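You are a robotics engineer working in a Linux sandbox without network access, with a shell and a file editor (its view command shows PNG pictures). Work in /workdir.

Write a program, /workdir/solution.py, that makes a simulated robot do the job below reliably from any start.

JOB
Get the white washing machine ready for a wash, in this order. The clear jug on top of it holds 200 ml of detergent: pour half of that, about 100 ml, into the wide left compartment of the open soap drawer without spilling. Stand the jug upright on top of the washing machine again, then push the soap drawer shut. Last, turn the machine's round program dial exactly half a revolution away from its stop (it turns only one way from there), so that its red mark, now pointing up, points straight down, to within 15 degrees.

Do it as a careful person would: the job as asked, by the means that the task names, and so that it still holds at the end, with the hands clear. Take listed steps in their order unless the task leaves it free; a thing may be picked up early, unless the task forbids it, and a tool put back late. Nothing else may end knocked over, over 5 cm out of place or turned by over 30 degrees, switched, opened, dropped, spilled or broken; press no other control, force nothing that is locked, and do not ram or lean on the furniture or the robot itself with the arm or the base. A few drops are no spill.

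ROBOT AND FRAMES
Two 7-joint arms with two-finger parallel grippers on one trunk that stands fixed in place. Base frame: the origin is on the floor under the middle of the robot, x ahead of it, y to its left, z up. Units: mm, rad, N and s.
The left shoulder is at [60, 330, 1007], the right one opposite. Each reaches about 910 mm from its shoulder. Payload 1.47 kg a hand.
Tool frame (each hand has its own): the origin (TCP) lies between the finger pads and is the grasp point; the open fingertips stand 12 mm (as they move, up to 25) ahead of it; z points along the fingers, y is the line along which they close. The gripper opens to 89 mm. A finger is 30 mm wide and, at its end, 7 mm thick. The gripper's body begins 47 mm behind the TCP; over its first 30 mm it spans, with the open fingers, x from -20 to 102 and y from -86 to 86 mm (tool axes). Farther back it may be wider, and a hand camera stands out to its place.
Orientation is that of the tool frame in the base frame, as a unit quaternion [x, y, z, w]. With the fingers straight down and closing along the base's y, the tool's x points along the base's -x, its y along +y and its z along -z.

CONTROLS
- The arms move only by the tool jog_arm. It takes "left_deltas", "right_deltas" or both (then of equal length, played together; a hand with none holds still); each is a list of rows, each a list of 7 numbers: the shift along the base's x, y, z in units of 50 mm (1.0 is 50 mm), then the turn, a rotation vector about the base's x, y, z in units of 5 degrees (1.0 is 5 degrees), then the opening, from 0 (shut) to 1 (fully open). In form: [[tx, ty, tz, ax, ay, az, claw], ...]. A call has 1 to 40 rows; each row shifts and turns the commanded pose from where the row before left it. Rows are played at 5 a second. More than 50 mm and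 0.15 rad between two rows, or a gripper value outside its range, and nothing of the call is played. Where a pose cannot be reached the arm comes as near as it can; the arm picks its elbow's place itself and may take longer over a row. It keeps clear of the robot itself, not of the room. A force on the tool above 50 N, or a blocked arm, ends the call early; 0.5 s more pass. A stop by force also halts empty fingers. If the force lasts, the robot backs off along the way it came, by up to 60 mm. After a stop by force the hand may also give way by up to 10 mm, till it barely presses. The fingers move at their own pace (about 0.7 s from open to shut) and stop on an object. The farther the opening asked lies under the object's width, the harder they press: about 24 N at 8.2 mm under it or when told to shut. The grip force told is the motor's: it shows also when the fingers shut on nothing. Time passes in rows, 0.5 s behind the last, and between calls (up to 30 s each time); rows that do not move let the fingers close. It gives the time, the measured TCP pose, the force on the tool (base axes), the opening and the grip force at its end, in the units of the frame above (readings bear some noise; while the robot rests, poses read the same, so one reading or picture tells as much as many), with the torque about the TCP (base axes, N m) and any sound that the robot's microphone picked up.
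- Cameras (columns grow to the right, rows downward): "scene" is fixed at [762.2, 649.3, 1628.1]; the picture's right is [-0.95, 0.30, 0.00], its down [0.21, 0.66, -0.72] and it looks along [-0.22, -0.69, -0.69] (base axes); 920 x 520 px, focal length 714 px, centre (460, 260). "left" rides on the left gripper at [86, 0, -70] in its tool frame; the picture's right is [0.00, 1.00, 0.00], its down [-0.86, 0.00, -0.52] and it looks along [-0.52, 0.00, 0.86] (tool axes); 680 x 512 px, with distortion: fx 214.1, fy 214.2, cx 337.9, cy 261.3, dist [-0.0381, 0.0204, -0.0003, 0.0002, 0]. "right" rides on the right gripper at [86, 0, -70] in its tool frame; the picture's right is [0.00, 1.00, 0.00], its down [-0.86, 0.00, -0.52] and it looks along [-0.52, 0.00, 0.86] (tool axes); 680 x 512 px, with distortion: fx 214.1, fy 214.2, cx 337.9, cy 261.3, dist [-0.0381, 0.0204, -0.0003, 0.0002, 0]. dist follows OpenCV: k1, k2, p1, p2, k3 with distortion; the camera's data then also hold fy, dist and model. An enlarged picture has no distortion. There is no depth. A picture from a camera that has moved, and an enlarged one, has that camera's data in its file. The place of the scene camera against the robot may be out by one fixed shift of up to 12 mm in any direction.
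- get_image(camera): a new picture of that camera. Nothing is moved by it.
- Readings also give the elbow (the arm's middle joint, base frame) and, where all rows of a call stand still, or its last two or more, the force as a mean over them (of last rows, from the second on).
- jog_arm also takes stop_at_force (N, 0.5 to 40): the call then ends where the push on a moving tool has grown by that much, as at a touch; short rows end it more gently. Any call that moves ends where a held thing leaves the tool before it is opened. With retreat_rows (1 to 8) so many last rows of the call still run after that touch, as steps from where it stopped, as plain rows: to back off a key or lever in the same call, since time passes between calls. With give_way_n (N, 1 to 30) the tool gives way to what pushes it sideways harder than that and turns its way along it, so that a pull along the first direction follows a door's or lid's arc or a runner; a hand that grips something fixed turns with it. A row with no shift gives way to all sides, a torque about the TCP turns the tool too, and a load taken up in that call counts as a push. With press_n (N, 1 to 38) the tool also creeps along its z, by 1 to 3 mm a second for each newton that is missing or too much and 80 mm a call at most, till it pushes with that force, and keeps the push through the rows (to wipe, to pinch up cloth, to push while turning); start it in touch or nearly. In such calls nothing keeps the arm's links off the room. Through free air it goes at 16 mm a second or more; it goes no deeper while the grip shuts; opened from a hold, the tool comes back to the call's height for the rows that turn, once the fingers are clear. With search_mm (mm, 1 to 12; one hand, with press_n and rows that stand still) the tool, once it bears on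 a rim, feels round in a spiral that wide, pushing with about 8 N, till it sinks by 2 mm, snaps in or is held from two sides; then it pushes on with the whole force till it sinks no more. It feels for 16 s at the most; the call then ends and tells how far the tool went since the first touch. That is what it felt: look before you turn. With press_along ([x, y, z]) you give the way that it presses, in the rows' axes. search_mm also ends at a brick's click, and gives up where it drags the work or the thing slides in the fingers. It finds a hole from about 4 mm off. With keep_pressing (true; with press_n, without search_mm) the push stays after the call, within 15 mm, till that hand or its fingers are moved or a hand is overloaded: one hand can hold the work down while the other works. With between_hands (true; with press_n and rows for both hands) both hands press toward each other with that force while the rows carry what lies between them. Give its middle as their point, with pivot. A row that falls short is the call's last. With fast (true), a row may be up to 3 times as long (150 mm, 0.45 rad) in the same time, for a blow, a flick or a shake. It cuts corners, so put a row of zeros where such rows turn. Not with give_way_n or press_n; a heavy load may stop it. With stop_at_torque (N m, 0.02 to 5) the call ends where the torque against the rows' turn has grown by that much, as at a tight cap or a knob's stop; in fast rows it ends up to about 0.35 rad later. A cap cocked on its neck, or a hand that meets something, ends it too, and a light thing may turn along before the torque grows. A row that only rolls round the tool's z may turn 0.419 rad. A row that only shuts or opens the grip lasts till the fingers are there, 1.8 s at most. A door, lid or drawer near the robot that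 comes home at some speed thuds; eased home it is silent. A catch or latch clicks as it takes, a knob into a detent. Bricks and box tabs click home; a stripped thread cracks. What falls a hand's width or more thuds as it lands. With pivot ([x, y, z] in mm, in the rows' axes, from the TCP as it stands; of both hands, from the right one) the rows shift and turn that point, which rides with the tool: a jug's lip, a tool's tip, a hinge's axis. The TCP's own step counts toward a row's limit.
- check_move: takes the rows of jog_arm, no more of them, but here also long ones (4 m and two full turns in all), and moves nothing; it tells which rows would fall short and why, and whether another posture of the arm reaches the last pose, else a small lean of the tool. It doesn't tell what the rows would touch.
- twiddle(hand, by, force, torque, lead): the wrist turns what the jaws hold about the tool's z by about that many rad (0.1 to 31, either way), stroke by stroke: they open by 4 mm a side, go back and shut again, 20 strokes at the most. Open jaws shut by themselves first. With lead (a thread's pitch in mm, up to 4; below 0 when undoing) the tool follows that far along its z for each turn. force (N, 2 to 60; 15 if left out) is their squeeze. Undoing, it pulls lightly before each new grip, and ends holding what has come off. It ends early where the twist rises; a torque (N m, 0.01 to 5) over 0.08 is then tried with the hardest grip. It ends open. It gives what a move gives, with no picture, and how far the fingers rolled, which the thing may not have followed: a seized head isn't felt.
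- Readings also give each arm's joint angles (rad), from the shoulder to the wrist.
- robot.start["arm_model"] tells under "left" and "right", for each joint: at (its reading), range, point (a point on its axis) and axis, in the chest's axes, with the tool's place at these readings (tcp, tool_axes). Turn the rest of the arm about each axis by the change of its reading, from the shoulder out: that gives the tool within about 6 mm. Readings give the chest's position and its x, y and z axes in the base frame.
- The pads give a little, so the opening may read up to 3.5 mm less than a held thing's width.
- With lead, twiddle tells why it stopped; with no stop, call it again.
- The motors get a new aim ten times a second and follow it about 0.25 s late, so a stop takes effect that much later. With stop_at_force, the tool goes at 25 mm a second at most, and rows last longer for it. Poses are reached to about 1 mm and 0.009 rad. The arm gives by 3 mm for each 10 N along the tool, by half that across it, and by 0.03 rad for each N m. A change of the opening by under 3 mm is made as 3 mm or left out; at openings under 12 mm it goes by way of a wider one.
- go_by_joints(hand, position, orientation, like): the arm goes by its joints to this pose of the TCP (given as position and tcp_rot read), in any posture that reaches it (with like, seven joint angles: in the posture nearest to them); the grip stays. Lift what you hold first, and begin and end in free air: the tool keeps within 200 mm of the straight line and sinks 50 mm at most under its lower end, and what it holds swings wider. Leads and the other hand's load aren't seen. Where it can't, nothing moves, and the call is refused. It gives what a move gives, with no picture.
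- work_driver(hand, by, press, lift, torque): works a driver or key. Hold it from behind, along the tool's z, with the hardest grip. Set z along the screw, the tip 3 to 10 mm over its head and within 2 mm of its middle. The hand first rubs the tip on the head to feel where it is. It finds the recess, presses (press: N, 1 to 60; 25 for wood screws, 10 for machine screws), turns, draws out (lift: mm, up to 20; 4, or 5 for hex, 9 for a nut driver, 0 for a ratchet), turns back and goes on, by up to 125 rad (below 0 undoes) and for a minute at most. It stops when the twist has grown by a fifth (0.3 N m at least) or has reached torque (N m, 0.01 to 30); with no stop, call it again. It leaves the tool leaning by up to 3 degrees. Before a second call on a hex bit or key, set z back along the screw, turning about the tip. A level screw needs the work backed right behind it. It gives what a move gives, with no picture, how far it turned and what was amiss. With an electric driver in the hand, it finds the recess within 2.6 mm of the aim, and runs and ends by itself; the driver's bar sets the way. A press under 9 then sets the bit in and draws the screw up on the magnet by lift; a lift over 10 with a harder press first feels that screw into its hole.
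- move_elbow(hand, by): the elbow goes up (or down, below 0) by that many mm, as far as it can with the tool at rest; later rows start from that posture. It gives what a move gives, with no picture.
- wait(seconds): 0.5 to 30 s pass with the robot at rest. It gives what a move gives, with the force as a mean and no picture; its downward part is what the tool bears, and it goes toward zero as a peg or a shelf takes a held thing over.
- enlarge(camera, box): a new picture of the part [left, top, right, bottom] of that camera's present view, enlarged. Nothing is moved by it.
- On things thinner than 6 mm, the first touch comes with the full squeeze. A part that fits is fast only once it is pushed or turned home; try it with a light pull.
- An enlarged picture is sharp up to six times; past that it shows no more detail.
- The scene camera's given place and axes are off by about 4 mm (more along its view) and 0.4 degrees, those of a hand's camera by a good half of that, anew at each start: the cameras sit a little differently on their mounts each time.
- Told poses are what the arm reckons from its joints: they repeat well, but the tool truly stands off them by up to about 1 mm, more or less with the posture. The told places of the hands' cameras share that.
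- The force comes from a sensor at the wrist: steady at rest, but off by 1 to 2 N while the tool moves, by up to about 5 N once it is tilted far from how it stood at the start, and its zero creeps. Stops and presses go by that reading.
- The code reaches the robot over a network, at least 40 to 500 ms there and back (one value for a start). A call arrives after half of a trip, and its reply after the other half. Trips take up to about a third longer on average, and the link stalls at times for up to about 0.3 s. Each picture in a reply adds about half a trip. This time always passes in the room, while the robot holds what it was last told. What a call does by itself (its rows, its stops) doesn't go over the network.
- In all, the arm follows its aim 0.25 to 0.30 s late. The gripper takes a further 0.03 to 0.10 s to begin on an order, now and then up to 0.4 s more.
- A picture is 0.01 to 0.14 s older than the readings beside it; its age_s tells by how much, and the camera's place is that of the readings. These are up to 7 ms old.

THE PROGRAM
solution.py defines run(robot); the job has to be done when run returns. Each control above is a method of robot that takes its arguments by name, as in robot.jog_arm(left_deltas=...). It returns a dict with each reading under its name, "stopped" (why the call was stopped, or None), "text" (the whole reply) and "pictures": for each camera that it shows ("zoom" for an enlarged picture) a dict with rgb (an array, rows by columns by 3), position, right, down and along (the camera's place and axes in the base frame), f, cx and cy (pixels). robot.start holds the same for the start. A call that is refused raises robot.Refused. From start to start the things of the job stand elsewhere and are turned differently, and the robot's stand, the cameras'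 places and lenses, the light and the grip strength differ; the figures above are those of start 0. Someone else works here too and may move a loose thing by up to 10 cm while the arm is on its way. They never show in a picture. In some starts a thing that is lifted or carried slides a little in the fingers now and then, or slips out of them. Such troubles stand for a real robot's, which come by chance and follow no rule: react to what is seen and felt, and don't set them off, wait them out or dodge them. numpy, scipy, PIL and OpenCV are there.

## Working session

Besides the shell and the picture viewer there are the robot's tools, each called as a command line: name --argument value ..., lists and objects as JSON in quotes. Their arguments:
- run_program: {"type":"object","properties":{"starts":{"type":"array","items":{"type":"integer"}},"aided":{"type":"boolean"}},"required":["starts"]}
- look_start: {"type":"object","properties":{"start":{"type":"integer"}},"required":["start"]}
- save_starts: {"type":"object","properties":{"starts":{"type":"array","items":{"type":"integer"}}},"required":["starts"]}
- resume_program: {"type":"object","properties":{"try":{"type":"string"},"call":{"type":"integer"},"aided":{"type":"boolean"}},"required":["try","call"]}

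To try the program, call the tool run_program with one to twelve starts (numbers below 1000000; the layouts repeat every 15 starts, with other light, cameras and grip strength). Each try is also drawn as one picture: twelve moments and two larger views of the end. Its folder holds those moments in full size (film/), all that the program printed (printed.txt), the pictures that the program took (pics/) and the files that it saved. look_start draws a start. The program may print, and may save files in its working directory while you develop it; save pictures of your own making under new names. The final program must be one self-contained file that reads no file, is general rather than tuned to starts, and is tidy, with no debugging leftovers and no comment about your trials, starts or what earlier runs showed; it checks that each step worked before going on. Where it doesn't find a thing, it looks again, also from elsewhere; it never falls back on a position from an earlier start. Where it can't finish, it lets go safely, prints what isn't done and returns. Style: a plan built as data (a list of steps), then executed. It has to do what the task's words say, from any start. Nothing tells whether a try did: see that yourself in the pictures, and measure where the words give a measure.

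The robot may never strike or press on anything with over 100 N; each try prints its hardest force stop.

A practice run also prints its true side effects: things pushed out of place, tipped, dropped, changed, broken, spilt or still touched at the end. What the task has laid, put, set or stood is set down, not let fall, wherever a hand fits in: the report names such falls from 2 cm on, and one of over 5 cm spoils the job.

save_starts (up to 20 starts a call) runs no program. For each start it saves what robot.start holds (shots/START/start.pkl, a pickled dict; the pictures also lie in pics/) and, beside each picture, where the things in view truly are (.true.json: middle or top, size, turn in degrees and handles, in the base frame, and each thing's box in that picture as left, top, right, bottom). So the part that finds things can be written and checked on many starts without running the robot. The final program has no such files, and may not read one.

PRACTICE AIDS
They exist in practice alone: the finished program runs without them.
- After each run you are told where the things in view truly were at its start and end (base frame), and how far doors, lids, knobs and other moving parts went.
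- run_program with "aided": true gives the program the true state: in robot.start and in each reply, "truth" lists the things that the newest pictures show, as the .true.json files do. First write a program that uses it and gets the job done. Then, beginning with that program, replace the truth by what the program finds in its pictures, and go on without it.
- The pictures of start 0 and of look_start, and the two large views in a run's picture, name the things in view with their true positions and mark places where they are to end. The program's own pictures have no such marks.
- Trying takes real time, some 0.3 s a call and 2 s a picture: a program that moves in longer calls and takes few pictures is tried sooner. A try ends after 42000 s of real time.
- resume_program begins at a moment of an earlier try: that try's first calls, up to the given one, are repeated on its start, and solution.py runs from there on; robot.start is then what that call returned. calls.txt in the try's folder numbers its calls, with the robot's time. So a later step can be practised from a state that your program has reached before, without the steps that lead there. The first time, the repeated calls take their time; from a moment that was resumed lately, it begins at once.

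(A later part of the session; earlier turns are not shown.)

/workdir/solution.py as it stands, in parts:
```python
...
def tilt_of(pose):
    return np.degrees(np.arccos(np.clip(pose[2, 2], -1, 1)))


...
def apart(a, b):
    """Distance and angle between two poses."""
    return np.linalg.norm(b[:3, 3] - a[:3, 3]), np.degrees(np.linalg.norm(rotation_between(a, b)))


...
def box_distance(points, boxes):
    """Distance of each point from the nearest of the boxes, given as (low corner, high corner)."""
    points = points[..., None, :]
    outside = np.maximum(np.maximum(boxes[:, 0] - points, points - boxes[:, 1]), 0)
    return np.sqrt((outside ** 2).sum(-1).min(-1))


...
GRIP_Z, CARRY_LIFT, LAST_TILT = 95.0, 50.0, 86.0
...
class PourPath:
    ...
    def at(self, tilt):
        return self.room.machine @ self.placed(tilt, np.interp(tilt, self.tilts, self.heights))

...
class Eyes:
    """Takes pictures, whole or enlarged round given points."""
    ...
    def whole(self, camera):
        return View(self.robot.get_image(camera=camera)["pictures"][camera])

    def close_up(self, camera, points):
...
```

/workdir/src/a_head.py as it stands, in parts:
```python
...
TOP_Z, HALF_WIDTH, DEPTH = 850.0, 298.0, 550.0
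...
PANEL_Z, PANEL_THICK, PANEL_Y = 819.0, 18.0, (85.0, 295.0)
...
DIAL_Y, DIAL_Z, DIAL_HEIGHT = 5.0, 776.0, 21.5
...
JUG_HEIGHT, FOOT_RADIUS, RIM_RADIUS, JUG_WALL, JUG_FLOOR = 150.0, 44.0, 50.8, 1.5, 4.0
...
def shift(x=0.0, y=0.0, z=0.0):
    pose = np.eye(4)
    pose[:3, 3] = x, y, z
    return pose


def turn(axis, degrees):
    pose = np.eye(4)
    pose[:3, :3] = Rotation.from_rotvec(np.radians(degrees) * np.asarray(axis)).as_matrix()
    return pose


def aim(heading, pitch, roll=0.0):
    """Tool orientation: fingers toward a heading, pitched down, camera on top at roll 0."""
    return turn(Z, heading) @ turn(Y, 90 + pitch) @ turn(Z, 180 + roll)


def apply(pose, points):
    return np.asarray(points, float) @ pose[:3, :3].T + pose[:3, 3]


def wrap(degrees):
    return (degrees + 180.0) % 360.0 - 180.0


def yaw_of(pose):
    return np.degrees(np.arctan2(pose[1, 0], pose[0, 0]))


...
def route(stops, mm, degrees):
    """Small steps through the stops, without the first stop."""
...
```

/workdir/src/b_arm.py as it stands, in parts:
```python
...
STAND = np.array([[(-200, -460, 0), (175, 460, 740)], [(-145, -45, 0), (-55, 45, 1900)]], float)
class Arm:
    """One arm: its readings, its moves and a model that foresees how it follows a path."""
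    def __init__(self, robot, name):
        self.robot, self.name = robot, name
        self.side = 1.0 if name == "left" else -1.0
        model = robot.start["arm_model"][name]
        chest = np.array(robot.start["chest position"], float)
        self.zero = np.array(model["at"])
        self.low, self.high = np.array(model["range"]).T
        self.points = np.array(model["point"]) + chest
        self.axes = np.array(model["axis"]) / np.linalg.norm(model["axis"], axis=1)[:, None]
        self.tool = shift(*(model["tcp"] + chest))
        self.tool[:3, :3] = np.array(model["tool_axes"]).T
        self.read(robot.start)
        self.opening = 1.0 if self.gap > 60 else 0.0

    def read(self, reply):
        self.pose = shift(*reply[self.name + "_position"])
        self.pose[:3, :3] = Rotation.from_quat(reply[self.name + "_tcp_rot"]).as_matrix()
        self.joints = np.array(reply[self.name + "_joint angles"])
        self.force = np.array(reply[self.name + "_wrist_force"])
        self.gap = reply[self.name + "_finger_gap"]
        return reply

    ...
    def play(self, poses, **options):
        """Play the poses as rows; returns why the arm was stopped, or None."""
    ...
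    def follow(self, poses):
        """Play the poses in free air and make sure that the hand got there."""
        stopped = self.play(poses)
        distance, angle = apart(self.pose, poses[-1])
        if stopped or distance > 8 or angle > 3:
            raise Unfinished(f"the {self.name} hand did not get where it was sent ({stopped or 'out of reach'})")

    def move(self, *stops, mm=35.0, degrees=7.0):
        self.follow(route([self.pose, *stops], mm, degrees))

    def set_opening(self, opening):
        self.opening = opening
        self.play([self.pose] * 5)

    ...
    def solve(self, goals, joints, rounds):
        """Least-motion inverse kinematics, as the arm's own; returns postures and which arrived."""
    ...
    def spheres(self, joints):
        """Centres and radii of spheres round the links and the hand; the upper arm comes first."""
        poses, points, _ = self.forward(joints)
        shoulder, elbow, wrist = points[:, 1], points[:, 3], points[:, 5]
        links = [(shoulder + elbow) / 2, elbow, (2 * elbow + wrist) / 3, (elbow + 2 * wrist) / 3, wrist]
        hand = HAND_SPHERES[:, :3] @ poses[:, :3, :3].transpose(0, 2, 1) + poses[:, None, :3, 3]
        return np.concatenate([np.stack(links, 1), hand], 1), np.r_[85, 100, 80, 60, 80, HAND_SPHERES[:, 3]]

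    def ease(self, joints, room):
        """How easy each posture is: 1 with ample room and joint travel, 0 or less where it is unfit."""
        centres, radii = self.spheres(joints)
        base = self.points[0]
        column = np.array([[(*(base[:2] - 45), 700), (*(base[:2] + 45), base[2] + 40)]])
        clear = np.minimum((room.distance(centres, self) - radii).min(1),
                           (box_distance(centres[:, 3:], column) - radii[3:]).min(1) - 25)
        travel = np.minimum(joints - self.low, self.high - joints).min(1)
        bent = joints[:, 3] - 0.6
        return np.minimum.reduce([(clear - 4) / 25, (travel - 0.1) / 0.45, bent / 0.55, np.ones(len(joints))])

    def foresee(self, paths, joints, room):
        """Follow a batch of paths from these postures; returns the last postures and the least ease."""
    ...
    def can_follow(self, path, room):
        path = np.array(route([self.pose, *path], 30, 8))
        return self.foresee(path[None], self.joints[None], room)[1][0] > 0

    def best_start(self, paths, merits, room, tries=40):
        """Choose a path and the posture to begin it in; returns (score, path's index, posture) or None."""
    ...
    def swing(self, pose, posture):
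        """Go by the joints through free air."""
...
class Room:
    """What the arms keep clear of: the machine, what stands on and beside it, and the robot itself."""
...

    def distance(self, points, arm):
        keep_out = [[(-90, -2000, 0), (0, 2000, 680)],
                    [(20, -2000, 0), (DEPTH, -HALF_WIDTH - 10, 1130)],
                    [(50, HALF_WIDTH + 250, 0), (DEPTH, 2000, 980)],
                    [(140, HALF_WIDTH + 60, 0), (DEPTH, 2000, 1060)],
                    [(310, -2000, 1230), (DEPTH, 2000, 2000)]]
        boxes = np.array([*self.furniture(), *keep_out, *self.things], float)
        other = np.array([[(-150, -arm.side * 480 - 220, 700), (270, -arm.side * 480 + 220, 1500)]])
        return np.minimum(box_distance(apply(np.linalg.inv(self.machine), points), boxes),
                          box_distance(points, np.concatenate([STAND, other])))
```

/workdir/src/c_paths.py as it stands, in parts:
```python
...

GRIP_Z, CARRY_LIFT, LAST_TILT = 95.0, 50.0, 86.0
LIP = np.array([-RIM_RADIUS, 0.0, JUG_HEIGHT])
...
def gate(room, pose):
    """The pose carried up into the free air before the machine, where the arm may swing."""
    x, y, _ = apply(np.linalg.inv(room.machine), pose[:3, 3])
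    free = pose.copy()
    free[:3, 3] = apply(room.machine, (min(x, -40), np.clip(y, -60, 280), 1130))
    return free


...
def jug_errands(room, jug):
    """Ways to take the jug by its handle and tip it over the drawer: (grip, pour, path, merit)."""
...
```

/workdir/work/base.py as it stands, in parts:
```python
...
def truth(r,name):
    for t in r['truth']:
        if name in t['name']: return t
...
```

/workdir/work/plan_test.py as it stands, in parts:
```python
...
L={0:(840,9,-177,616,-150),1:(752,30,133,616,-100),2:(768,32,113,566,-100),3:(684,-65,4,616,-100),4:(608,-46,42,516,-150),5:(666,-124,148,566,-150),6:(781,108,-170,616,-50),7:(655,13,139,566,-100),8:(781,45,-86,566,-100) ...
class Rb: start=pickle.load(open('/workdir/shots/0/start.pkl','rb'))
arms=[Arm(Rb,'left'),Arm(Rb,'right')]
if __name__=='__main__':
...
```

View /tmp/t.png

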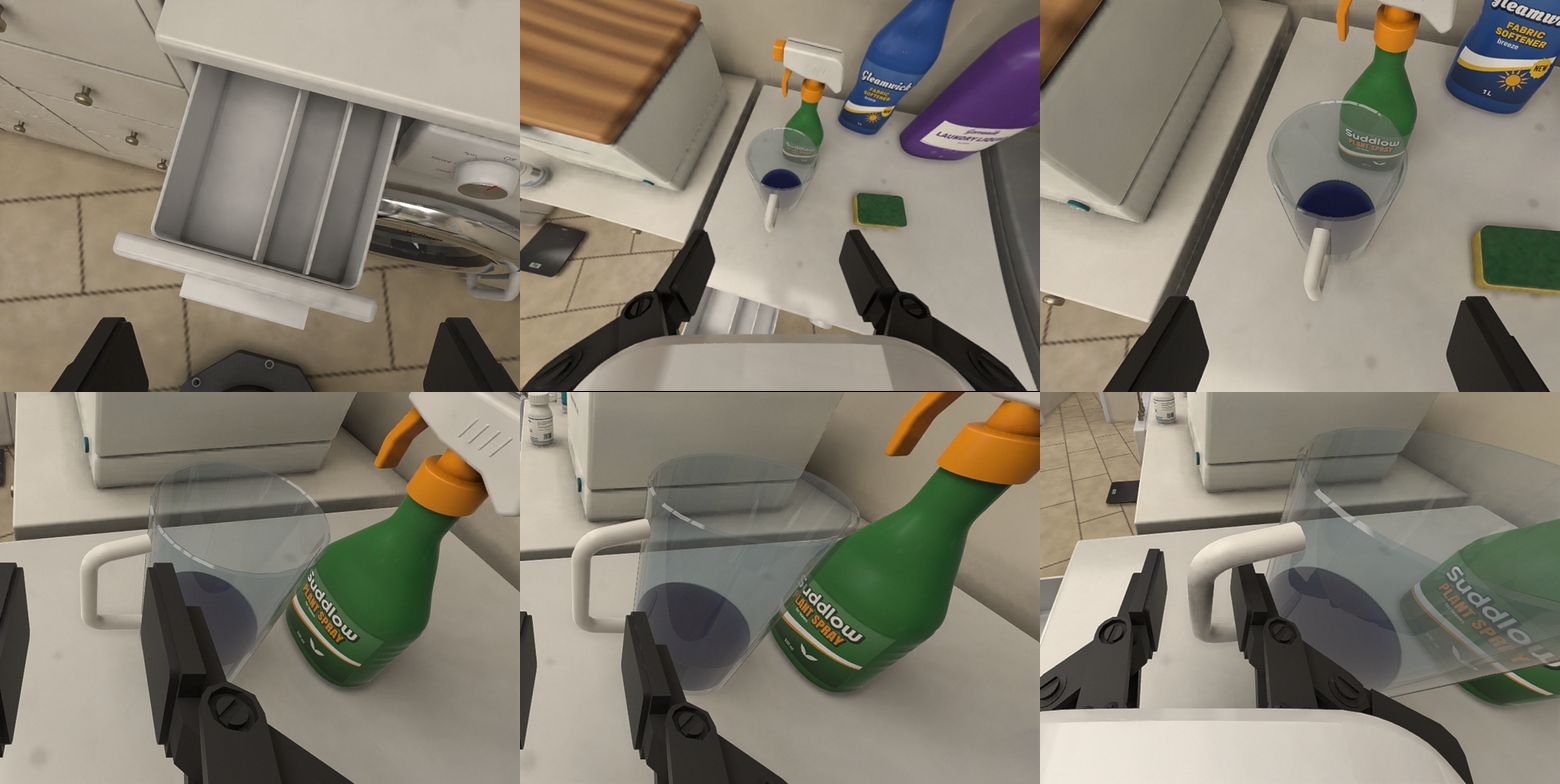

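View /tmp/t2.png

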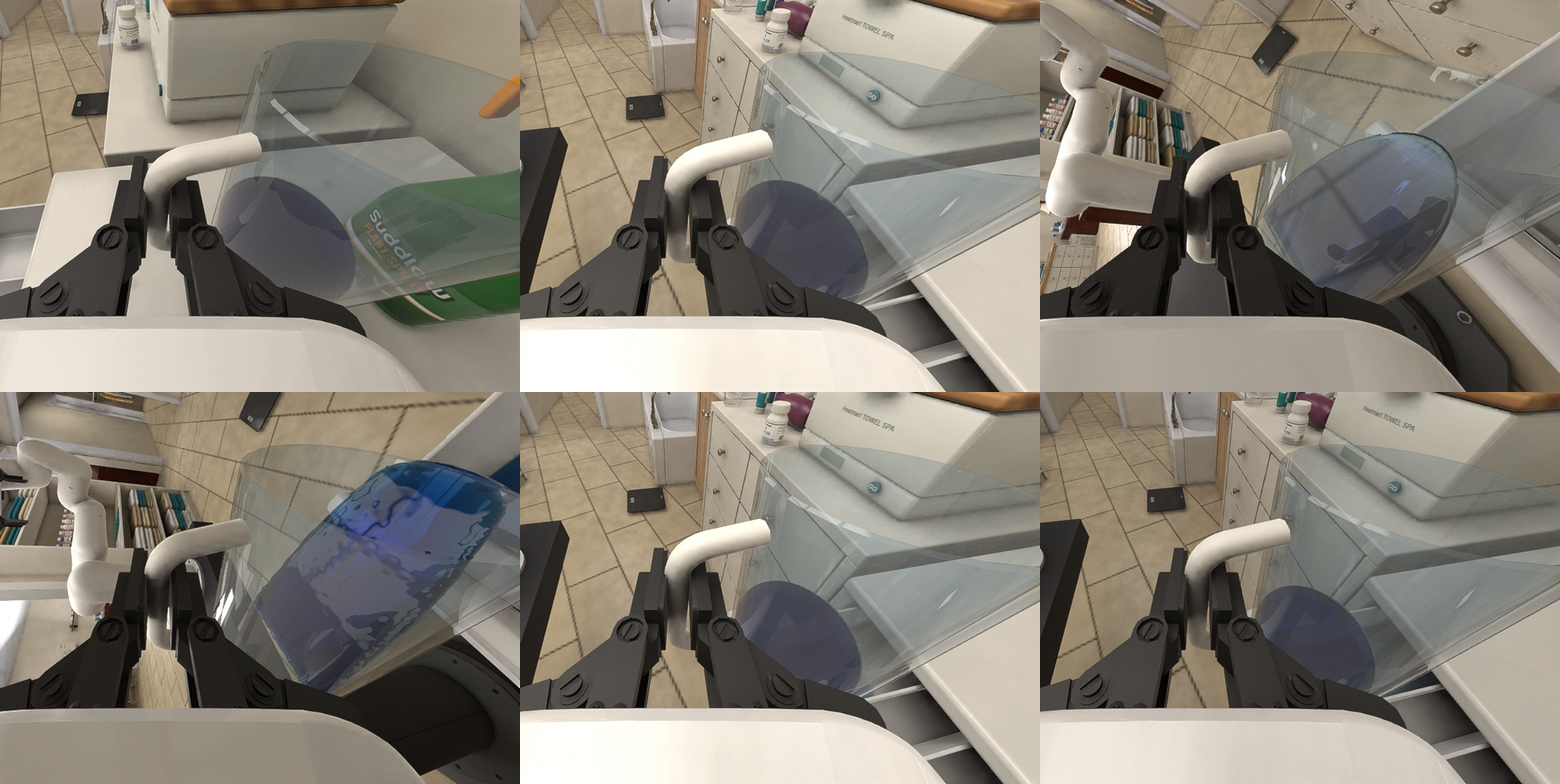

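```bash
cd /workdir; cat >> src/c_paths.py <<'E'


def jug_turnings(room, jug):
    """Ways to pinch the jug's rim and set it down with its handle to one side: (new pose, path, merit)."""
    x, y, _ = apply(np.linalg.inv(room.machine), jug[:3, 3])
    spot = apply(room.machine, (np.clip(x, 80, max(130, x - 100)), y, TOP_Z))
    turnings = []
    for heading, side, pitch, yaw in itertools.product(range(-75, 76, 30), (1, -1), (80, 65, 50), (95, -95)):
        by = wrap(yaw - yaw_of(jug))
        if abs(heading + by) > 100 or abs(wrap(heading + 90 * side - yaw_of(jug))) < 45:
            continue
        pinch = turn(Z, heading - yaw_of(jug)) @ shift(0, side * (RIM_RADIUS - 2.5), JUG_HEIGHT - 3) @ aim(0, pitch)
        new = shift(*spot) @ turn(Z, yaw)
        carried = route([jug, shift(z=10) @ jug, shift(z=10) @ new, new], 10, 5)
        above, after = shift(z=70) @ jug @ pinch, shift(z=70) @ new @ pinch
        path = [gate(room, above), above] + [pose @ pinch for pose in [jug, *carried]] + [after, gate(room, after)]
        turnings.append((new, path, 0.01 * pitch - 0.002 * abs(by)))
    return turnings


def drawer_pushes(room):
    """Ways to push the drawer's panel with shut fingertips: gate, looking place, start, end, and away."""
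    paths = []
    for heading, pitch in itertools.product((-30, 0, 30), (25, 40)):
        corners = apply(aim(heading, pitch), list(itertools.product((-15, 15), (-7, 7), (FINGERTIP,))))
        tip = room.machine @ shift(*(np.array([0, np.mean(PANEL_Y), PANEL_Z - 13]) - corners[corners[:, 0].argmax()]))
        look, start, end, clear, away = (tip @ shift(x, 0, z) @ aim(heading, pitch) for x, z in (
            (-room.slide - 30, 110), (-room.slide - 25, 0), (-8, 0), (-70, 0), (-150, 110)))
        paths.append([gate(room, look), look, start, end, clear, away, gate(room, away)])
    return paths


def on_dial(dial, roll):
    """Tool pose with the fingertips round the dial, just short of the panel."""
    return dial @ shift(-DIAL_REACH) @ aim(0, 0, roll)


def dial_ways(room, dial):
    """Ways to come down over the dial and give it quarter turns: (first roll, path)."""
    ways = []
    for first in (-105, -90, -70, -45, -20, 0):
        rest = on_dial(dial, np.clip(0, first, first + 90))
        look = shift(-10, 0, 75) @ rest
        strokes = [on_dial(dial, first + roll) for roll in (0, 90, 0, 90)]
        ways.append((first, [gate(room, look), look, rest, *strokes, rest, look]))
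    return ways
E
sed -i 's/^GRIP_Z, CARRY_LIFT, LAST_TILT = 95.0, 50.0, 86.0/GRIP_Z, CARRY_LIFT, LAST_TILT = 95.0, 50.0, 86.0\nFINGERTIP, DIAL_REACH = 24.5, 27.0/' src/c_paths.py
cat > work/plan2.py <<'E'
import sys;sys.path.insert(0,'/workdir/work')
from plan_test import *
things=[[(295,105,0),(375,220,1120)],[(200,-95,0),(270,-5,885)],[(400,-250,0),(520,80,1160)]]
room=Room(shift(516,-100),160,things)
for a in arms:
    for p in (shift(330,a.side*170,1180)@aim(-a.side*15,62,180),shift(400,a.side*120,1150)@aim(-a.side*15,70,180)):
        pk=shift(170,a.side*480,1170)@turn(Y,180)@turn(Z,a.side*60)
        print(a.name,a.foresee(np.array(route([a.pose,p],30,8))[None],a.joints[None],room),a.foresee(np.array(route([a.pose,p,pk],30,8))[None],a.joints[None],room))
    a.joints=a.foresee(np.array(route([a.pose,pk],30,8))[None],a.joints[None],Room(shift(3000,0),0,[]))[0][0];print(a.joints)
for k,x,y,yaw,xf,ym in [(3,*L[3]),(13,*L[13]),(0,800,0,0,616,-150),(0,760,-100,-20,566,-150),(0,600,50,20,516,-50)]:
    room=Room(shift(xf,ym),160,things);jug=shift(x,y,850)@turn(Z,yaw)
    T=jug_turnings(room,jug)
    for a in arms:
        t=time.time();r=a.best_start([e[1] for e in T],[e[2] for e in T],room)
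        if r:
            new,path,_=T[r[1]];g=path[2]
            E=jug_errands(room,new);s=[b.best_start([e[2] for e in E],[e[3] for e in E],room) for b in arms]
            print(k,a.name,len(T),round(r[0],2),'yaw',yaw_of(new),'head',round(np.degrees(np.arctan2(g[1,2],g[0,2]))),'pitch',round(np.degrees(np.arcsin(-g[2,2]))),r[2],[q and round(q[0],2) for q in s])
        else: print(k,a.name,None)
for xf,ym in [(616,-150),(616,-50),(516,-150),(516,-50),(566,-100)]:
    room=Room(shift(xf,ym),160,things);shut=Room(room.machine,0,things)
    D=drawer_pushes(room);W=dial_ways(shut,room.machine@shift(0,DIAL_Y,DIAL_Z))
    for a in arms:
        r=a.best_start(D,[0]*len(D),shut);s=a.best_start([w[1] for w in W],[0]*len(W),shut,tries=100)
        print(xf,ym,a.name,r and (round(r[0],2),r[1]),s and (round(s[0],2),W[s[1]][0],s[2]))
E
timeout 570 python3 work/plan2.py
```

```text
left (array([[ 1.09, -0.9 , -0.2 ,  2.27, -0.47,  1.38, -2.47]]), array([1.])) (array([[ 1.14, -1.25, -0.29,  2.2 , -0.44,  1.92, -2.99]]), array([-0.08]))
left (array([[ 1.14, -0.56, -0.36,  2.09, -0.38,  1.29, -2.55]]), array([0.9])) (array([[ 1.11, -1.07, -0.37,  2.2 , -0.41,  1.78, -3.  ]]), array([-0.11]))
[ 1.08 -1.11 -0.41  2.21 -0.39  1.97 -2.98]
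right (array([[ 1.02, -0.89, -0.17,  2.27, -0.42,  1.36, -2.51]]), array([0.99])) (array([[ 1.07, -1.19, -0.28,  2.23, -0.41,  1.8 , -2.95]]), array([-0.]))
right (array([[ 1.05, -0.54, -0.31,  2.09, -0.34,  1.27, -2.59]]), array([0.82])) (array([[ 1.04, -0.98, -0.35,  2.21, -0.37,  1.67, -2.99]]), array([-0.07]))
[ 1.01 -1.02 -0.39  2.22 -0.35  1.89 -2.98]
3 left 27 0.44 yaw -95.0 head 45 pitch 50 [ 1.23  0.68 -0.72  0.92 -0.26  1.57  1.43] [np.float64(0.27), np.float64(0.47)]
3 right 27 1.31 yaw 95.0 head -45 pitch 65 [ 1.09  0.26 -0.61  1.38 -0.27  1.42  1.32] [np.float64(0.5), np.float64(0.48)]
13 left 27 1.38 yaw -95.0 head -15 pitch 65 [ 1.07 -0.04 -0.42  1.77 -0.21  1.02  0.46] [np.float64(0.46), np.float64(0.52)]
13 right 27 1.24 yaw -95.0 head 75 pitch 50 [ 1.03  0.1  -0.46  1.7   0.64  0.89 -1.02] [np.float64(0.46), np.float64(0.52)]
0 left None
0 right None
0 left None
0 right 33 1.27 yaw -95.0 head 15 pitch 65 [ 0.81 -0.27 -0.36  1.99 -0.21  0.98  0.26] [None, np.float64(0.47)]
0 left 33 1.55 yaw 95.0 head -75 pitch 80 [ 1.12  0.01 -0.57  1.6   0.13  1.41 -0.77] [np.float64(0.4), np.float64(-0.14)]
0 right 33 1.43 yaw 95.0 head -45 pitch 80 [ 1.08  0.27 -0.39  1.26 -0.07  1.61  1.49] [np.float64(0.4), np.float64(-0.14)]
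616 -150 left (np.float64(0.85), np.int64(5)) (np.float64(0.77), 0, array([ 0.31,  0.49,  0.87,  1.72, -2.1 ,  1.33,  2.04]))
616 -150 right (np.float64(0.85), np.int64(3)) (np.float64(0.58), -105, array([ 1.74,  0.21, -1.13,  2.44,  0.76, -0.98, -0.52]))
616 -50 left (np.float64(0.84), np.int64(5)) (np.float64(0.77), 0, array([ 1.39,  0.57, -0.48,  1.75,  1.32, -0.97, -0.72]))
616 -50 right (np.float64(0.86), np.int64(5)) (np.float64(0.75), -90, array([ 1.6 ,  0.41, -0.82,  2.15,  1.08, -0.92, -0.43]))
516 -150 left (np.float64(0.83), np.int64(5)) (np.float64(0.6), 0, array([ 0.66,  0.24,  0.59,  1.91, -1.86,  1.35,  2.13]))
516 -150 right (np.float64(0.85), np.int64(3)) (np.float64(0.5), -105, array([ 0.14, -0.66,  0.41,  2.64, -2.14,  0.56,  2.24]))
516 -50 left (np.float64(0.69), np.int64(5)) (np.float64(0.56), 0, array([-0.02, -0.16,  1.04,  2.23, -1.8 ,  1.04,  2.25]))
516 -50 right (np.float64(0.85), np.int64(5)) (np.float64(0.59), -105, array([ 0.21, -0.42,  0.62,  2.46, -1.89,  0.81,  2.08]))
566 -100 left (np.float64(0.84), np.int64(5)) (np.float64(0.67), 0, array([-0.15,  0.44,  1.37,  2.02, -2.12,  1.46,  2.07]))
566 -100 right (np.float64(0.85), np.int64(5)) (np.float64(0.65), -105, array([ 0.1 , -0.38,  0.52,  2.44, -2.12,  0.7 ,  2.21]))
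```

```bash
cd /workdir; python3 - <<'E'
s=open('src/b_arm.py').read()
s=s.replace('''        self.robot, self.name = robot, name
''','''        self.robot, self.name, self.other = robot, name, None
''')
s=s.replace('''        clear = np.minimum((room.distance(centres, self) - radii).min(1),
                           (box_distance(centres[:, 3:], column) - radii[3:]).min(1) - 25)
''','''        others = self.other.spheres(self.other.joints[None])[0][0]
        between = np.linalg.norm(centres[:, :, None] - others[:7], axis=-1) - radii[:, None] - radii[:7]
        clear = np.minimum.reduce([(room.distance(centres) - radii).min(1), between.min((1, 2)) - 40,
                                   (box_distance(centres[:, 3:], column) - radii[3:]).min(1) - 25])
''')
s=s.replace('def distance(self, points, arm):','def distance(self, points):')
s=s.replace('''        other = np.array([[(-150, -arm.side * 480 - 220, 700), (270, -arm.side * 480 + 220, 1500)]])
        return np.minimum(box_distance(apply(np.linalg.inv(self.machine), points), boxes),
                          box_distance(points, np.concatenate([STAND, other])))
''','''        return np.minimum(box_distance(apply(np.linalg.inv(self.machine), points), boxes), box_distance(points, STAND))
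''')
open('src/b_arm.py','w').write(s)
s=open('work/plan_test.py').read()
s=s.replace("arms=[Arm(Rb,'left'),Arm(Rb,'right')]","arms=[Arm(Rb,'left'),Arm(Rb,'right')];arms[0].other,arms[1].other=arms[1],arms[0]\nfor a in arms: a.joints=np.array([1.75,-1.52,-0.13,1.89,-0.37,2.7,-2.3])")
open('work/plan_test.py','w').write(s)
E
cat > work/dev2.py <<'E'

import pickle
np.set_printoptions(precision=2,suppress=True,linewidth=200)
class Spy:
    def __init__(s,robot): s.r=robot;s.start=robot.start;s.Refused=robot.Refused;s.last=robot.start;s.log=[];s.tag='';s.truth={};s.extra={}
    def note(s,r):
        for t in r.get('truth') or []: s.truth[t['name']]=t
    def __getattr__(s,n):
        def f(**k):
            r=getattr(s.r,n)(**k)
            if 'time_s' in r: s.last=r
            for l in r['text'].split('\n'):
                if any(w in l for w in ('sound','heard','short','stopp','left the','click','thud')): print('   >>',n,l[:90])
            for c,p in r['pictures'].items():
                s.note(r)
                q=dict(p);q['rgb']=cv2.imencode('.png',p['rgb'])[1]
                s.log.append(dict(tag=s.tag,cam=k.get('camera'),pic=q,truth=r.get('truth'),extra=dict(s.extra),read={a:b for a,b in s.last.items() if a not in('pictures','truth','text')}))
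            return r
        return f
def true_jug(t):
    return shift(*t['centre'])@turn(Z,t['yaw'])@turn(Y,-t['tilt'])@shift(-23,0,-75)
def jug_box(jug,m=15): return apply(jug,[(x,y,z) for x in(-51-m,97+m) for y in(-51-m,51+m) for z in(-m,150+m)])
def weigh(robot,arm,n=10):
    w=[];p=arm.pose.copy()
    for i in range(n):
        arm.play([shift(z=4)@p,p,p,p,p,p,p,p]);w.append(robot.last[arm.name+'_mean force'][2])
    print('    weigh',np.array(w))
    return np.mean(w),np.std(w)/np.sqrt(n)
def run(robot):
    robot=Spy(robot);robot.note(robot.start)
    try: job(robot)
    finally: pickle.dump(robot.log,open('log.pkl','wb'))
def job(robot):
    arms={n:Arm(robot,n) for n in('left','right')};eyes=Eyes(robot,arms)
    arms['left'].other,arms['right'].other=arms['right'],arms['left']
    tj=lambda:true_jug(robot.truth['water jug'])
    def shot(tag,cam,pts=None):
        robot.tag=tag
        return eyes.whole(cam) if pts is None else eyes.close_up(cam,pts)
    top=robot.truth['washing machine top']['top']
    room=Room(shift(top[0]-279,top[1]),160,[[(295,105,0),(375,220,1120)],[(200,-95,0),(270,-5,885)],[(400,-250,0),(520,80,1160)]])
    drawer_box=apply(room.machine,[(x,y,z) for x in(-200,30) for y in(65,315) for z in(760,850)])
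    def park(a):
        pk=shift(170,a.side*480,1170)@turn(Y,180)@turn(Z,a.side*90)
        if apart(a.pose,pk)[0]>20: a.swing(pk,np.array([1.75,-1.5,-0.13,1.9,-0.37,2.7,-2.3]))
    def begin(paths,merits,room,tries=40,least=-9):
        M={n:np.array(merits,float) for n in arms}
        for _ in range(4):
            R=[(a.best_start(paths,M[n],room,tries),a) for n,a in arms.items()] if paths else []
            R=[x for x in R if x[0] and x[0][0]>least]
            if not R: return None,None
            r,a=max(R,key=lambda x:x[0][0]);a.swing(paths[r[1]][0],r[2]);ok=a.can_follow(paths[r[1]][1:],room)
            print('begin',a.name,round(r[0],2),r[1],r[2],'dq',np.abs(a.joints-r[2]).max().round(2),ok)
            if ok: return a,r[1]
            M[a.name][r[1]]-=1;park(a)
        return None,None
    for a in arms.values(): a.move(shift(330,a.side*170,1180)@aim(-a.side*15,62,180))
    for n in arms:
        shot('survey',n);jug=tj();shot('survey_drawer',n,drawer_box)
        shot('survey_top',n,apply(room.machine,[(x,y,z) for x in(0,450) for y in(-200,300) for z in(850,)]));shot('survey_jug',n,jug_box(jug,40))
    for a in arms.values(): park(a)
    print('parked',[a.joints for a in arms.values()])
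    shot('scene','scene');shot('scene_jug','scene',jug_box(jug,30))
    def moved(tag,a,m):
        nonlocal jug
        shot(tag,a.name,jug_box(jug,m));new=tj()
        if apart(new,jug)[0]>6:
            print('MOVED at',tag,new[:3,3]-jug[:3,3],yaw_of(new)-yaw_of(jug));shot(tag+'_moved',a.name);jug=tj();return True
    for attempt in range(5):
        E=jug_errands(room,jug)
        a,i=begin([e[2] for e in E],[e[3] for e in E],room,least=0.15)
        if a is None:
            T=jug_turnings(room,jug);a,i=begin([t[1] for t in T],[t[2] for t in T],room);new,path,_=T[i]
            a.opening=36/89;a.move(path[1])
            if moved('rim_high',a,30): a.move(path[0]);park(a);continue
            a.move(path[2],mm=8);a.set_opening(0.0);print('pinch gap',a.gap,a.force);shot('pinch',a.name)
            a.follow(path[3:-3]);print('turned',a.gap,a.force,a.play(route([a.pose,shift(z=-6)@path[-3]],3,2),stop_at_force=3.0) is not None,a.pose[2,3]-path[-3][2,3])
            a.set_opening(36/89);a.move(path[-2],mm=10);jug=new;shot('rim_after',a.name,jug_box(jug,30));print('after turning',tj()[:3,3]-jug[:3,3],yaw_of(tj()),yaw_of(jug));jug=tj()
            a.move(path[-1]);park(a);continue
        grip,pour,path,_=E[i]
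        print('grip swing',round(180-abs(np.degrees(np.arctan2(grip[1,2],grip[0,2])))),'pitch',round(np.degrees(np.arcsin(-grip[2,2]))),'bearing',pour.bearing)
        a.opening=36/89;a.move(path[1])
        if moved('jug_high',a,30): a.move(path[0]);park(a);continue
        a.move(path[2])
        if moved('jug_near',a,20): a.move(path[1],path[0]);park(a);continue
        a.move(path[3],mm=10)
        if moved('jug_mouth',a,20): a.move(path[2],path[1],path[0]);park(a);continue
        break
    a.move(path[4],mm=10);robot.extra['grip']=grip
    def held(tag):
        nom=a.pose@np.linalg.inv(grip);shot(tag,a.name,jug_box(nom,12));t=robot.truth['water jug']
        d=apply(np.linalg.inv(nom),t['centre'])-(23,0,75)
        print(f"{tag:9s} t={robot.last['time_s']:.0f} off {d.round(0)} tilt {t['tilt']}/{tilt_of(nom):.1f} yaw {t['yaw']}/{yaw_of(nom):.0f} gap {a.gap} grip {robot.last[a.name+'_grip_force']} F {a.force}")
        return nom
    held('open');a.set_opening(0.0)
    a.move(shift(z=CARRY_LIFT)@jug@grip,mm=8);held('lifted')
    a.follow([p@grip for p in route([shift(z=CARRY_LIFT)@jug,pour.at(0)],15,4)])
    w0=weigh(robot,a);nom=held('up0');shot('scene_up0','scene',jug_box(nom,20));t0=robot.truth['water jug']['tilt']
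    tilt=76.0
    for k in range(3):
        a.follow([p@grip for p in pour.between(0,58,2.5)]);held('t58')
        a.follow([p@grip for p in pour.between(58,70,1)+pour.between(70,tilt,0.4)]);robot.wait(seconds=4);held('tmax')
        a.follow([p@grip for p in pour.between(tilt,58,1.5)+pour.between(58,0,2.5)])
        w=weigh(robot,a);ml=(w[0]-w0[0])/0.0098;robot.extra['ml']=ml;nom=held('up1');shot('scene_up1','scene',jug_box(nom,20));print('POUR',tilt,'ml',round(ml),round(w[1]/0.0098,1))
        if ml>90: break
        tilt=min(LAST_TILT,tilt+(100-ml)/11.5)
    a.follow([p@grip for p in route([pour.at(0),shift(z=CARRY_LIFT)@jug],15,4)]);held('back')
    a.play(route([a.pose,shift(z=-15)@jug@grip],5,2),stop_at_force=3.0);print('down',a.pose[2,3]-(jug@grip)[2,3])
    a.set_opening(36/89);held('free')
    a.move(path[3],path[2],mm=12);shot('stood',a.name,jug_box(jug,20));a.move(path[1],path[0]);park(a)
    shot('scene_jug2','scene',jug_box(jug,30))
    shut=Room(room.machine,0,room.things);D=drawer_pushes(room)
    a,i=begin(D,[0]*len(D),shut);p=D[i];a.opening=1.0;a.move(p[1]);shot('filled',a.name,drawer_box);a.opening=0.0;a.move(p[2]);a.move(p[3],mm=8)
    a.play(route([a.pose,shift(x=25)@p[3]],2,2),stop_at_force=20.0);print('pushed',a.pose[0,3]-p[3][0,3])
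    a.move(p[4]);a.opening=1.0;a.move(p[5]);shot('shutd',a.name,drawer_box);print('drawer',robot.truth['washing machine soap drawer']['now']);a.move(p[6]);park(a)
    dial=room.machine@shift(0,DIAL_Y,DIAL_Z);W=dial_ways(shut,dial)
    a,i=begin([w[1] for w in W],[0]*len(W),shut,100);first,p=W[i];a.opening=0.85;a.move(p[1]);dbox=apply(dial,[(x,y,z) for x in(-22,0) for y in(-40,40) for z in(-40,40)])
    now=lambda:robot.truth['washing machine program dial']['now']
    shot('dial_look',a.name,dbox);a.move(p[2],mm=10);shot('dial_rest',a.name,dbox)
    for k in range(2):
        a.move(on_dial(dial,first));a.set_opening(0.0);print('dial gap',a.gap,a.force)
        for r in (30,60,90):
            a.play(route([a.pose,on_dial(dial,first+r)],5,4));print(r,a.force,robot.last[a.name+'_wrist_torque'],a.gap)
        a.set_opening(0.85);a.move(p[2]);shot('dial_after',a.name,dbox);print('dial',now(),a.joints)
    a.move(p[1],p[0]);park(a)
E
cat src/{a_head,b_arm,c_paths,d_view}.py work/dev2.py > solution.py; python3 - <<'E'
import sys;sys.path.insert(0,'/workdir/work')
from plan_test import *
for a in arms:
    pk=shift(170,a.side*480,1170)@turn(Y,180)@turn(Z,a.side*90)
    print(a.solve(pk[None],a.joints[None],30))
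E
```

```text
(array([[ 2.1 , -1.54, -0.03,  1.86, -0.1 ,  2.83, -2.72]]), array([ True]))
(array([[ 2.1 , -1.54, -0.03,  1.86, -0.1 ,  2.83, -2.72]]), array([ True]))
```

run_program --starts '[3,4]' --aided true

```text
start 3: the program ran to its end; ended at 293 s after 134 calls; force stops 0; side effects: none; picture: runs/012_start3/film.png
truly, at the start (base frame, mm): water jug middle [708.0, -63.0, 925.0], turned 4.0 degrees; washing machine soap drawer middle [537.0, 85.0, 770.0], slid to 160.0 (shut 0.0, open 200.0); washing machine top top [895.0, -100.0, 850.0], turned -90.0 degrees; washing machine program dial middle [606.0, -95.0, 776.0], turned to 0.0 degrees (shut 0.0, open 315.0)
truly, at the end (base frame, mm): water jug middle [701.0, -41.0, 925.0], turned 92.0 degrees; washing machine soap drawer middle [697.0, 85.0, 770.0], slid to -0.0 (shut 0.0, open 200.0); washing machine top top [895.0, -100.0, 850.0], turned -90.0 degrees; washing machine program dial middle [606.0, -95.0, 776.0], turned to 179.3 degrees (shut 0.0, open 315.0)
truly, parts that move: washing machine soap drawer slides from 0 (shut) to 200 (open) mm: 160 at the start, -0 to 160 on the way, -0 at the end; washing machine program dial turns from 0 (shut) to 315 (open) degrees: 0 at the start, 0 to 179.3 on the way, 179.3 at the end; washing machine power button slides from 0 (shut) to 2 (open) mm: -0 at the start, -0 to -0 on the way, -0 at the end; small spray bottle trigger turns from 0 (shut) to 20 (open) degrees: -0 at the start, -0 to -0 on the way, -0 at the end; washing machine start button slides from 0 (shut) to 2 (open) mm: -0 at the start, -0 to -0 on the way, -0 at the end; towel warmer button slides from 0 (shut) to 3 (open) mm: -0 at the start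, -0 to -0 on the way, -0 at the end; towel warmer lid turns from 0 (shut) to 95 (open) degrees: -0 at the start, -0 to -0 on the way, -0 at the end; washing machine door turns from 0 (shut) to 130 (open) degrees: 0 at the start, 0 to 0 on the way, 0 at the end
5  0.  -3.2] True 1.6000000000000227
after turning [ 5.8  -1.38  0.  ] 92.0 95.0
begin left 0.56 6 [-0.9   0.92  1.97  2.16 -1.98  1.22  1.5 ] dq 0.03 True
grip swing 80 pitch 24 bearing 90
open      t=56 off [ 1. -0.  1.] tilt 0/0.1 yaw 92.0/92 gap 36.3 grip 0.1 F [-0.1  0.4 -0.1]
lifted    t=61 off [ 1. -1. -1.] tilt 1/0.1 yaw 92.0/92 gap 11.7 grip 27.8 F [-0.3  0.2 -3.1]
    weigh [-3.56 -3.46 -3.56 -3.41 -3.54 -3.48 -3.4  -3.48 -3.34 -3.41]
up0       t=89 off [ 1. -0. -1.] tilt 1/0.3 yaw 89.0/90 gap 11.7 grip 27.5 F [-0.3  0.2 -3.4]
t58       t=96 off [ 1. -0. -1.] tilt 59/57.9 yaw 89.0/90 gap 11.7 grip 28.3 F [-0.3  0.5 -3.8]
tmax      t=107 off [ 1.  0. -2.] tilt 77/76.1 yaw 89.0/90 gap 11.7 grip 28.4 F [ 0.   0.4 -3.3]
    weigh [-3.01 -3.1  -3.2  -3.06 -3.25 -3.1  -2.98 -3.06 -3.04 -3.13]
up1       t=139 off [ 2. -0. -1.] tilt 1/0.2 yaw 90.0/90 gap 11.7 grip 27.8 F [-0.2  0.5 -3.2]
POUR 76.0 ml 38 2.5
t58       t=146 off [ 1.  0. -1.] tilt 59/58.2 yaw 89.0/90 gap 11.7 grip 27.4 F [-0.2  0.5 -3.1]
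tmax      t=161 off [ 1. -0. -1.] tilt 82/81.3 yaw 87.0/89 gap 11.7 grip 27.4 F [-0.2 -0.1 -2.7]
    weigh [-2.35 -2.24 -2.19 -2.47 -2.32 -2.27 -2.2  -2.24 -2.35 -2.34]
up1       t=194 off [ 1.  0. -1.] tilt 2/0.5 yaw 90.0/90 gap 11.7 grip 28.7 F [-0.2  0.1 -2.4]
POUR 81.40372670807453 ml 119 2.6
back      t=199 off [ 1.  1. -2.] tilt 1/0.2 yaw 92.0/92 gap 11.7 grip 27.8 F [-0.3  0.4 -2.1]
   >> jog_arm stopped in row 12 (left hand): the force on the tool changed by as much as was asked; the 
down 1.9730534276968683
free      t=205 off [ 3.  0. -2.] tilt 0/0.3 yaw 92.0/92 gap 35.5 grip 0.0 F [-0.4  0.   0. ]
begin right 0.9 5 [ 0.56 -0.34  0.35  2.26 -0.5   0.43  0.79] dq 0.01 True
   >> jog_arm heard: click
   >> jog_arm stopped in row 13 (right hand): the force on the tool changed by as much as was asked; the
pushed 10.103697718535273
drawer -0.0
begin left 0.81 5 [ 0.11  0.35  0.95  1.89 -2.09  1.25  2.11] dq 0.05 True
dial gap 50.7 [-0.1  0.1  0.7]
30 [-1.3  1.3  1.2] [0.1, -0.06, 0.1] 50.7
   >> jog_arm heard: click
60 [-2.3  3.7  2.5] [0.09, 0.41, -0.28] 50.7
   >> jog_arm heard: click
90 [-6.4  6.9  4.2] [0.11, -0.1, 0.2] 50.7
dial 89.6 [ 0.48  1.1   0.55  1.75 -2.5   1.62  2.56]
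dial gap 50.7 [-0.9 -0.2  0.8]
30 [-1.3 -1.2 -3.4] [0.1, -0.18, 0.43] 50.7
   >> jog_arm heard: click
60 [-3.7  0.9 -3.4] [0.15, 0.24, -0.12] 50.7
   >> jog_arm heard: click
90 [-8.1  5.6  0.6] [0.14, -0.15, 0.03] 50.7
dial 179.3 [ 0.5   1.09  0.53  1.75 -2.47  1.6   2.57]

start 4: the program ran to its end; ended at 301 s after 140 calls; force stops 0; side effects: none; picture: runs/012_start4/film.png
truly, at the start (base frame, mm): water jug middle [626.0, -30.0, 925.0], turned 42.0 degrees; washing machine soap drawer middle [437.0, 35.0, 770.0], slid to 160.0 (shut 0.0, open 200.0); washing machine top top [795.0, -150.0, 850.0], turned -90.0 degrees; washing machine program dial middle [506.0, -145.0, 776.0], turned to 0.0 degrees (shut 0.0, open 315.0); washing machine power button middle [514.0, -300.0, 760.0], slid to -0.0 (shut 0.0, open 2.0)
truly, at the end (base frame, mm): water jug middle [627.0, -30.0, 925.0], turned 42.0 degrees; washing machine soap drawer middle [597.0, 35.0, 770.0], slid to -0.0 (shut 0.0, open 200.0); washing machine top top [795.0, -150.0, 850.0], turned -90.0 degrees; washing machine program dial middle [506.0, -145.0, 776.0], turned to 180.4 degrees (shut 0.0, open 315.0)
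truly, parts that move: washing machine soap drawer slides from 0 (shut) to 200 (open) mm: 160 at the start, -0 to 160 on the way, -0 at the end; washing machine program dial turns from 0 (shut) to 315 (open) degrees: 0 at the start, 0 to 180.4 on the way, 180.4 at the end; washing machine power button slides from 0 (shut) to 2 (open) mm: -0 at the start, -0 to -0 on the way, -0 at the end; towel warmer button slides from 0 (shut) to 3 (open) mm: -0 at the start, -0 to -0 on the way, -0 at the end; small spray bottle trigger turns from 0 (shut) to 20 (open) degrees: -0 at the start, -0 to -0 on the way, -0 at the end; towel warmer lid turns from 0 (shut) to 95 (open) degrees: -0 at the start, -0 to -0 on the way, -0 at the end; washing machine door turns from 0 (shut) to 130 (open) degrees: 0 at the start, 0 to 0 on the way, 0 at the end; washing machine start button slides from 0 (shut) to 2 (open) mm: -0 at the start, -0 to -0 on the way, -0 at the end
aw 115.0/115 gap 11.5 grip 26.1 F [-0.3  0.3 -3.7]
t58       t=62 off [ 1.  1. -2.] tilt 59/57.7 yaw 115.0/115 gap 11.5 grip 26.4 F [-0.4 -0.4 -3.3]
tmax      t=73 off [ 1.  1. -1.] tilt 77/76.0 yaw 116.0/115 gap 11.5 grip 25.4 F [-0.7 -0.3 -3.7]
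    weigh [-2.97 -2.93 -2.73 -2.85 -3.03 -2.94 -3.11 -3.21 -2.92 -3.03]
up1       t=103 off [ 2.  1. -1.] tilt 2/0.3 yaw 115.0/115 gap 11.5 grip 26.2 F [-0.7 -0.1 -3. ]
POUR 76.0 ml 66 4.1
t58       t=109 off [ 1.  2. -1.] tilt 59/57.8 yaw 116.0/116 gap 11.5 grip 25.9 F [-0.4  0.4 -3.1]
tmax      t=122 off [ 1.  1. -1.] tilt 80/79.1 yaw 114.0/114 gap 11.5 grip 26.1 F [-0.5 -0.1 -2.8]
    weigh [-2.77 -2.96 -2.95 -2.78 -2.79 -2.67 -2.96 -2.45 -2.58 -2.77]
up1       t=153 off [ 1.  1. -1.] tilt 1/0.1 yaw 115.0/115 gap 11.5 grip 25.5 F [-0.5  0.  -2.5]
POUR 78.93700088731144 ml 87 5.1
t58       t=159 off [ 2.  1. -2.] tilt 59/58.0 yaw 115.0/115 gap 11.5 grip 25.3 F [ 0.   0.1 -3. ]
tmax      t=172 off [ 2.  2. -2.] tilt 81/80.2 yaw 115.0/115 gap 11.5 grip 26.6 F [-0.3  0.  -2.8]
    weigh [-2.51 -2.67 -2.53 -2.84 -2.67 -2.74 -2.5  -2.68 -2.36 -3.1 ]
up1       t=204 off [ 2.  1. -2.] tilt 1/0.2 yaw 115.0/115 gap 11.5 grip 25.8 F [-0.3 -0.1 -3.3]
POUR 80.06388642413486 ml 98 6.4
back      t=209 off [ 0.  1. -1.] tilt 1/0.3 yaw 42.0/42 gap 11.5 grip 25.8 F [-1.   0.3 -3. ]
   >> jog_arm stopped in row 12 (left hand): the force on the tool changed by as much as was asked; the 
down 1.573053427696891
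free      t=214 off [ 1.  0. -3.] tilt 0/0.4 yaw 42.0/42 gap 35.5 grip 0.1 F [-0.8  0.1 -0.4]
begin right 0.76 5 [ 1.01 -0.66  0.11  2.49 -0.66  0.65  0.99] dq 0.04 False
begin left 0.75 3 [ 1.27 -0.61  0.06  2.37 -0.86  1.25  1.55] dq 0.06 True
   >> jog_arm heard: click
   >> jog_arm stopped in row 12 (left hand): the force on the tool changed by as much as was asked; the 
pushed 9.209903001713087
drawer -0.0
begin left 0.65 5 [ 0.66  0.24  0.59  1.91 -1.86  1.35  2.13] dq 0.04 True
dial gap 50.9 [-1.6  2.4 -0.3]
30 [-2.5  3.   1.1] [0.05, -0.2, 0.61] 50.9
   >> jog_arm heard: click
60 [-4.9  6.8  2.5] [0.08, -0.04, 0.12] 50.4
   >> jog_arm heard: click
90 [-9.3 12.7  5.4] [0.08, -0.48, 0.22] 50.4
dial 90.2 [ 0.86  1.04  0.37  1.75 -2.18  1.65  2.65]
dial gap 50.9 [-0.6 -1.  -0.6]
30 [-1.8  3.3  0.8] [0.07, 0.26, -0.42] 50.9
   >> jog_arm heard: click
60 [-6.   6.7  2.7] [0.04, -0.58, 0.48] 50.4
   >> jog_arm heard: click
90 [-10.1  12.1   6.8] [0.02, -0.68, 0.26] 50.9
dial 180.4 [ 0.9   1.03  0.34  1.75 -2.15  1.63  2.67]
```

```bash
cd /workdir; python3 - <<'E'
s=open('work/dev2.py').read()
s=s.replace("import pickle\n","""import pickle,builtins
def print(*a):
    with open('out.txt','a') as f: builtins.print(*a,file=f)
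    if str(a[0]).startswith(('MOVED','POUR')): builtins.print(*a)
""",1)
open('work/dev2.py','w').write(s)
E
cat src/{a_head,b_arm,c_paths,d_view}.py work/dev2.py > solution.py
```

```text
(no output)
```

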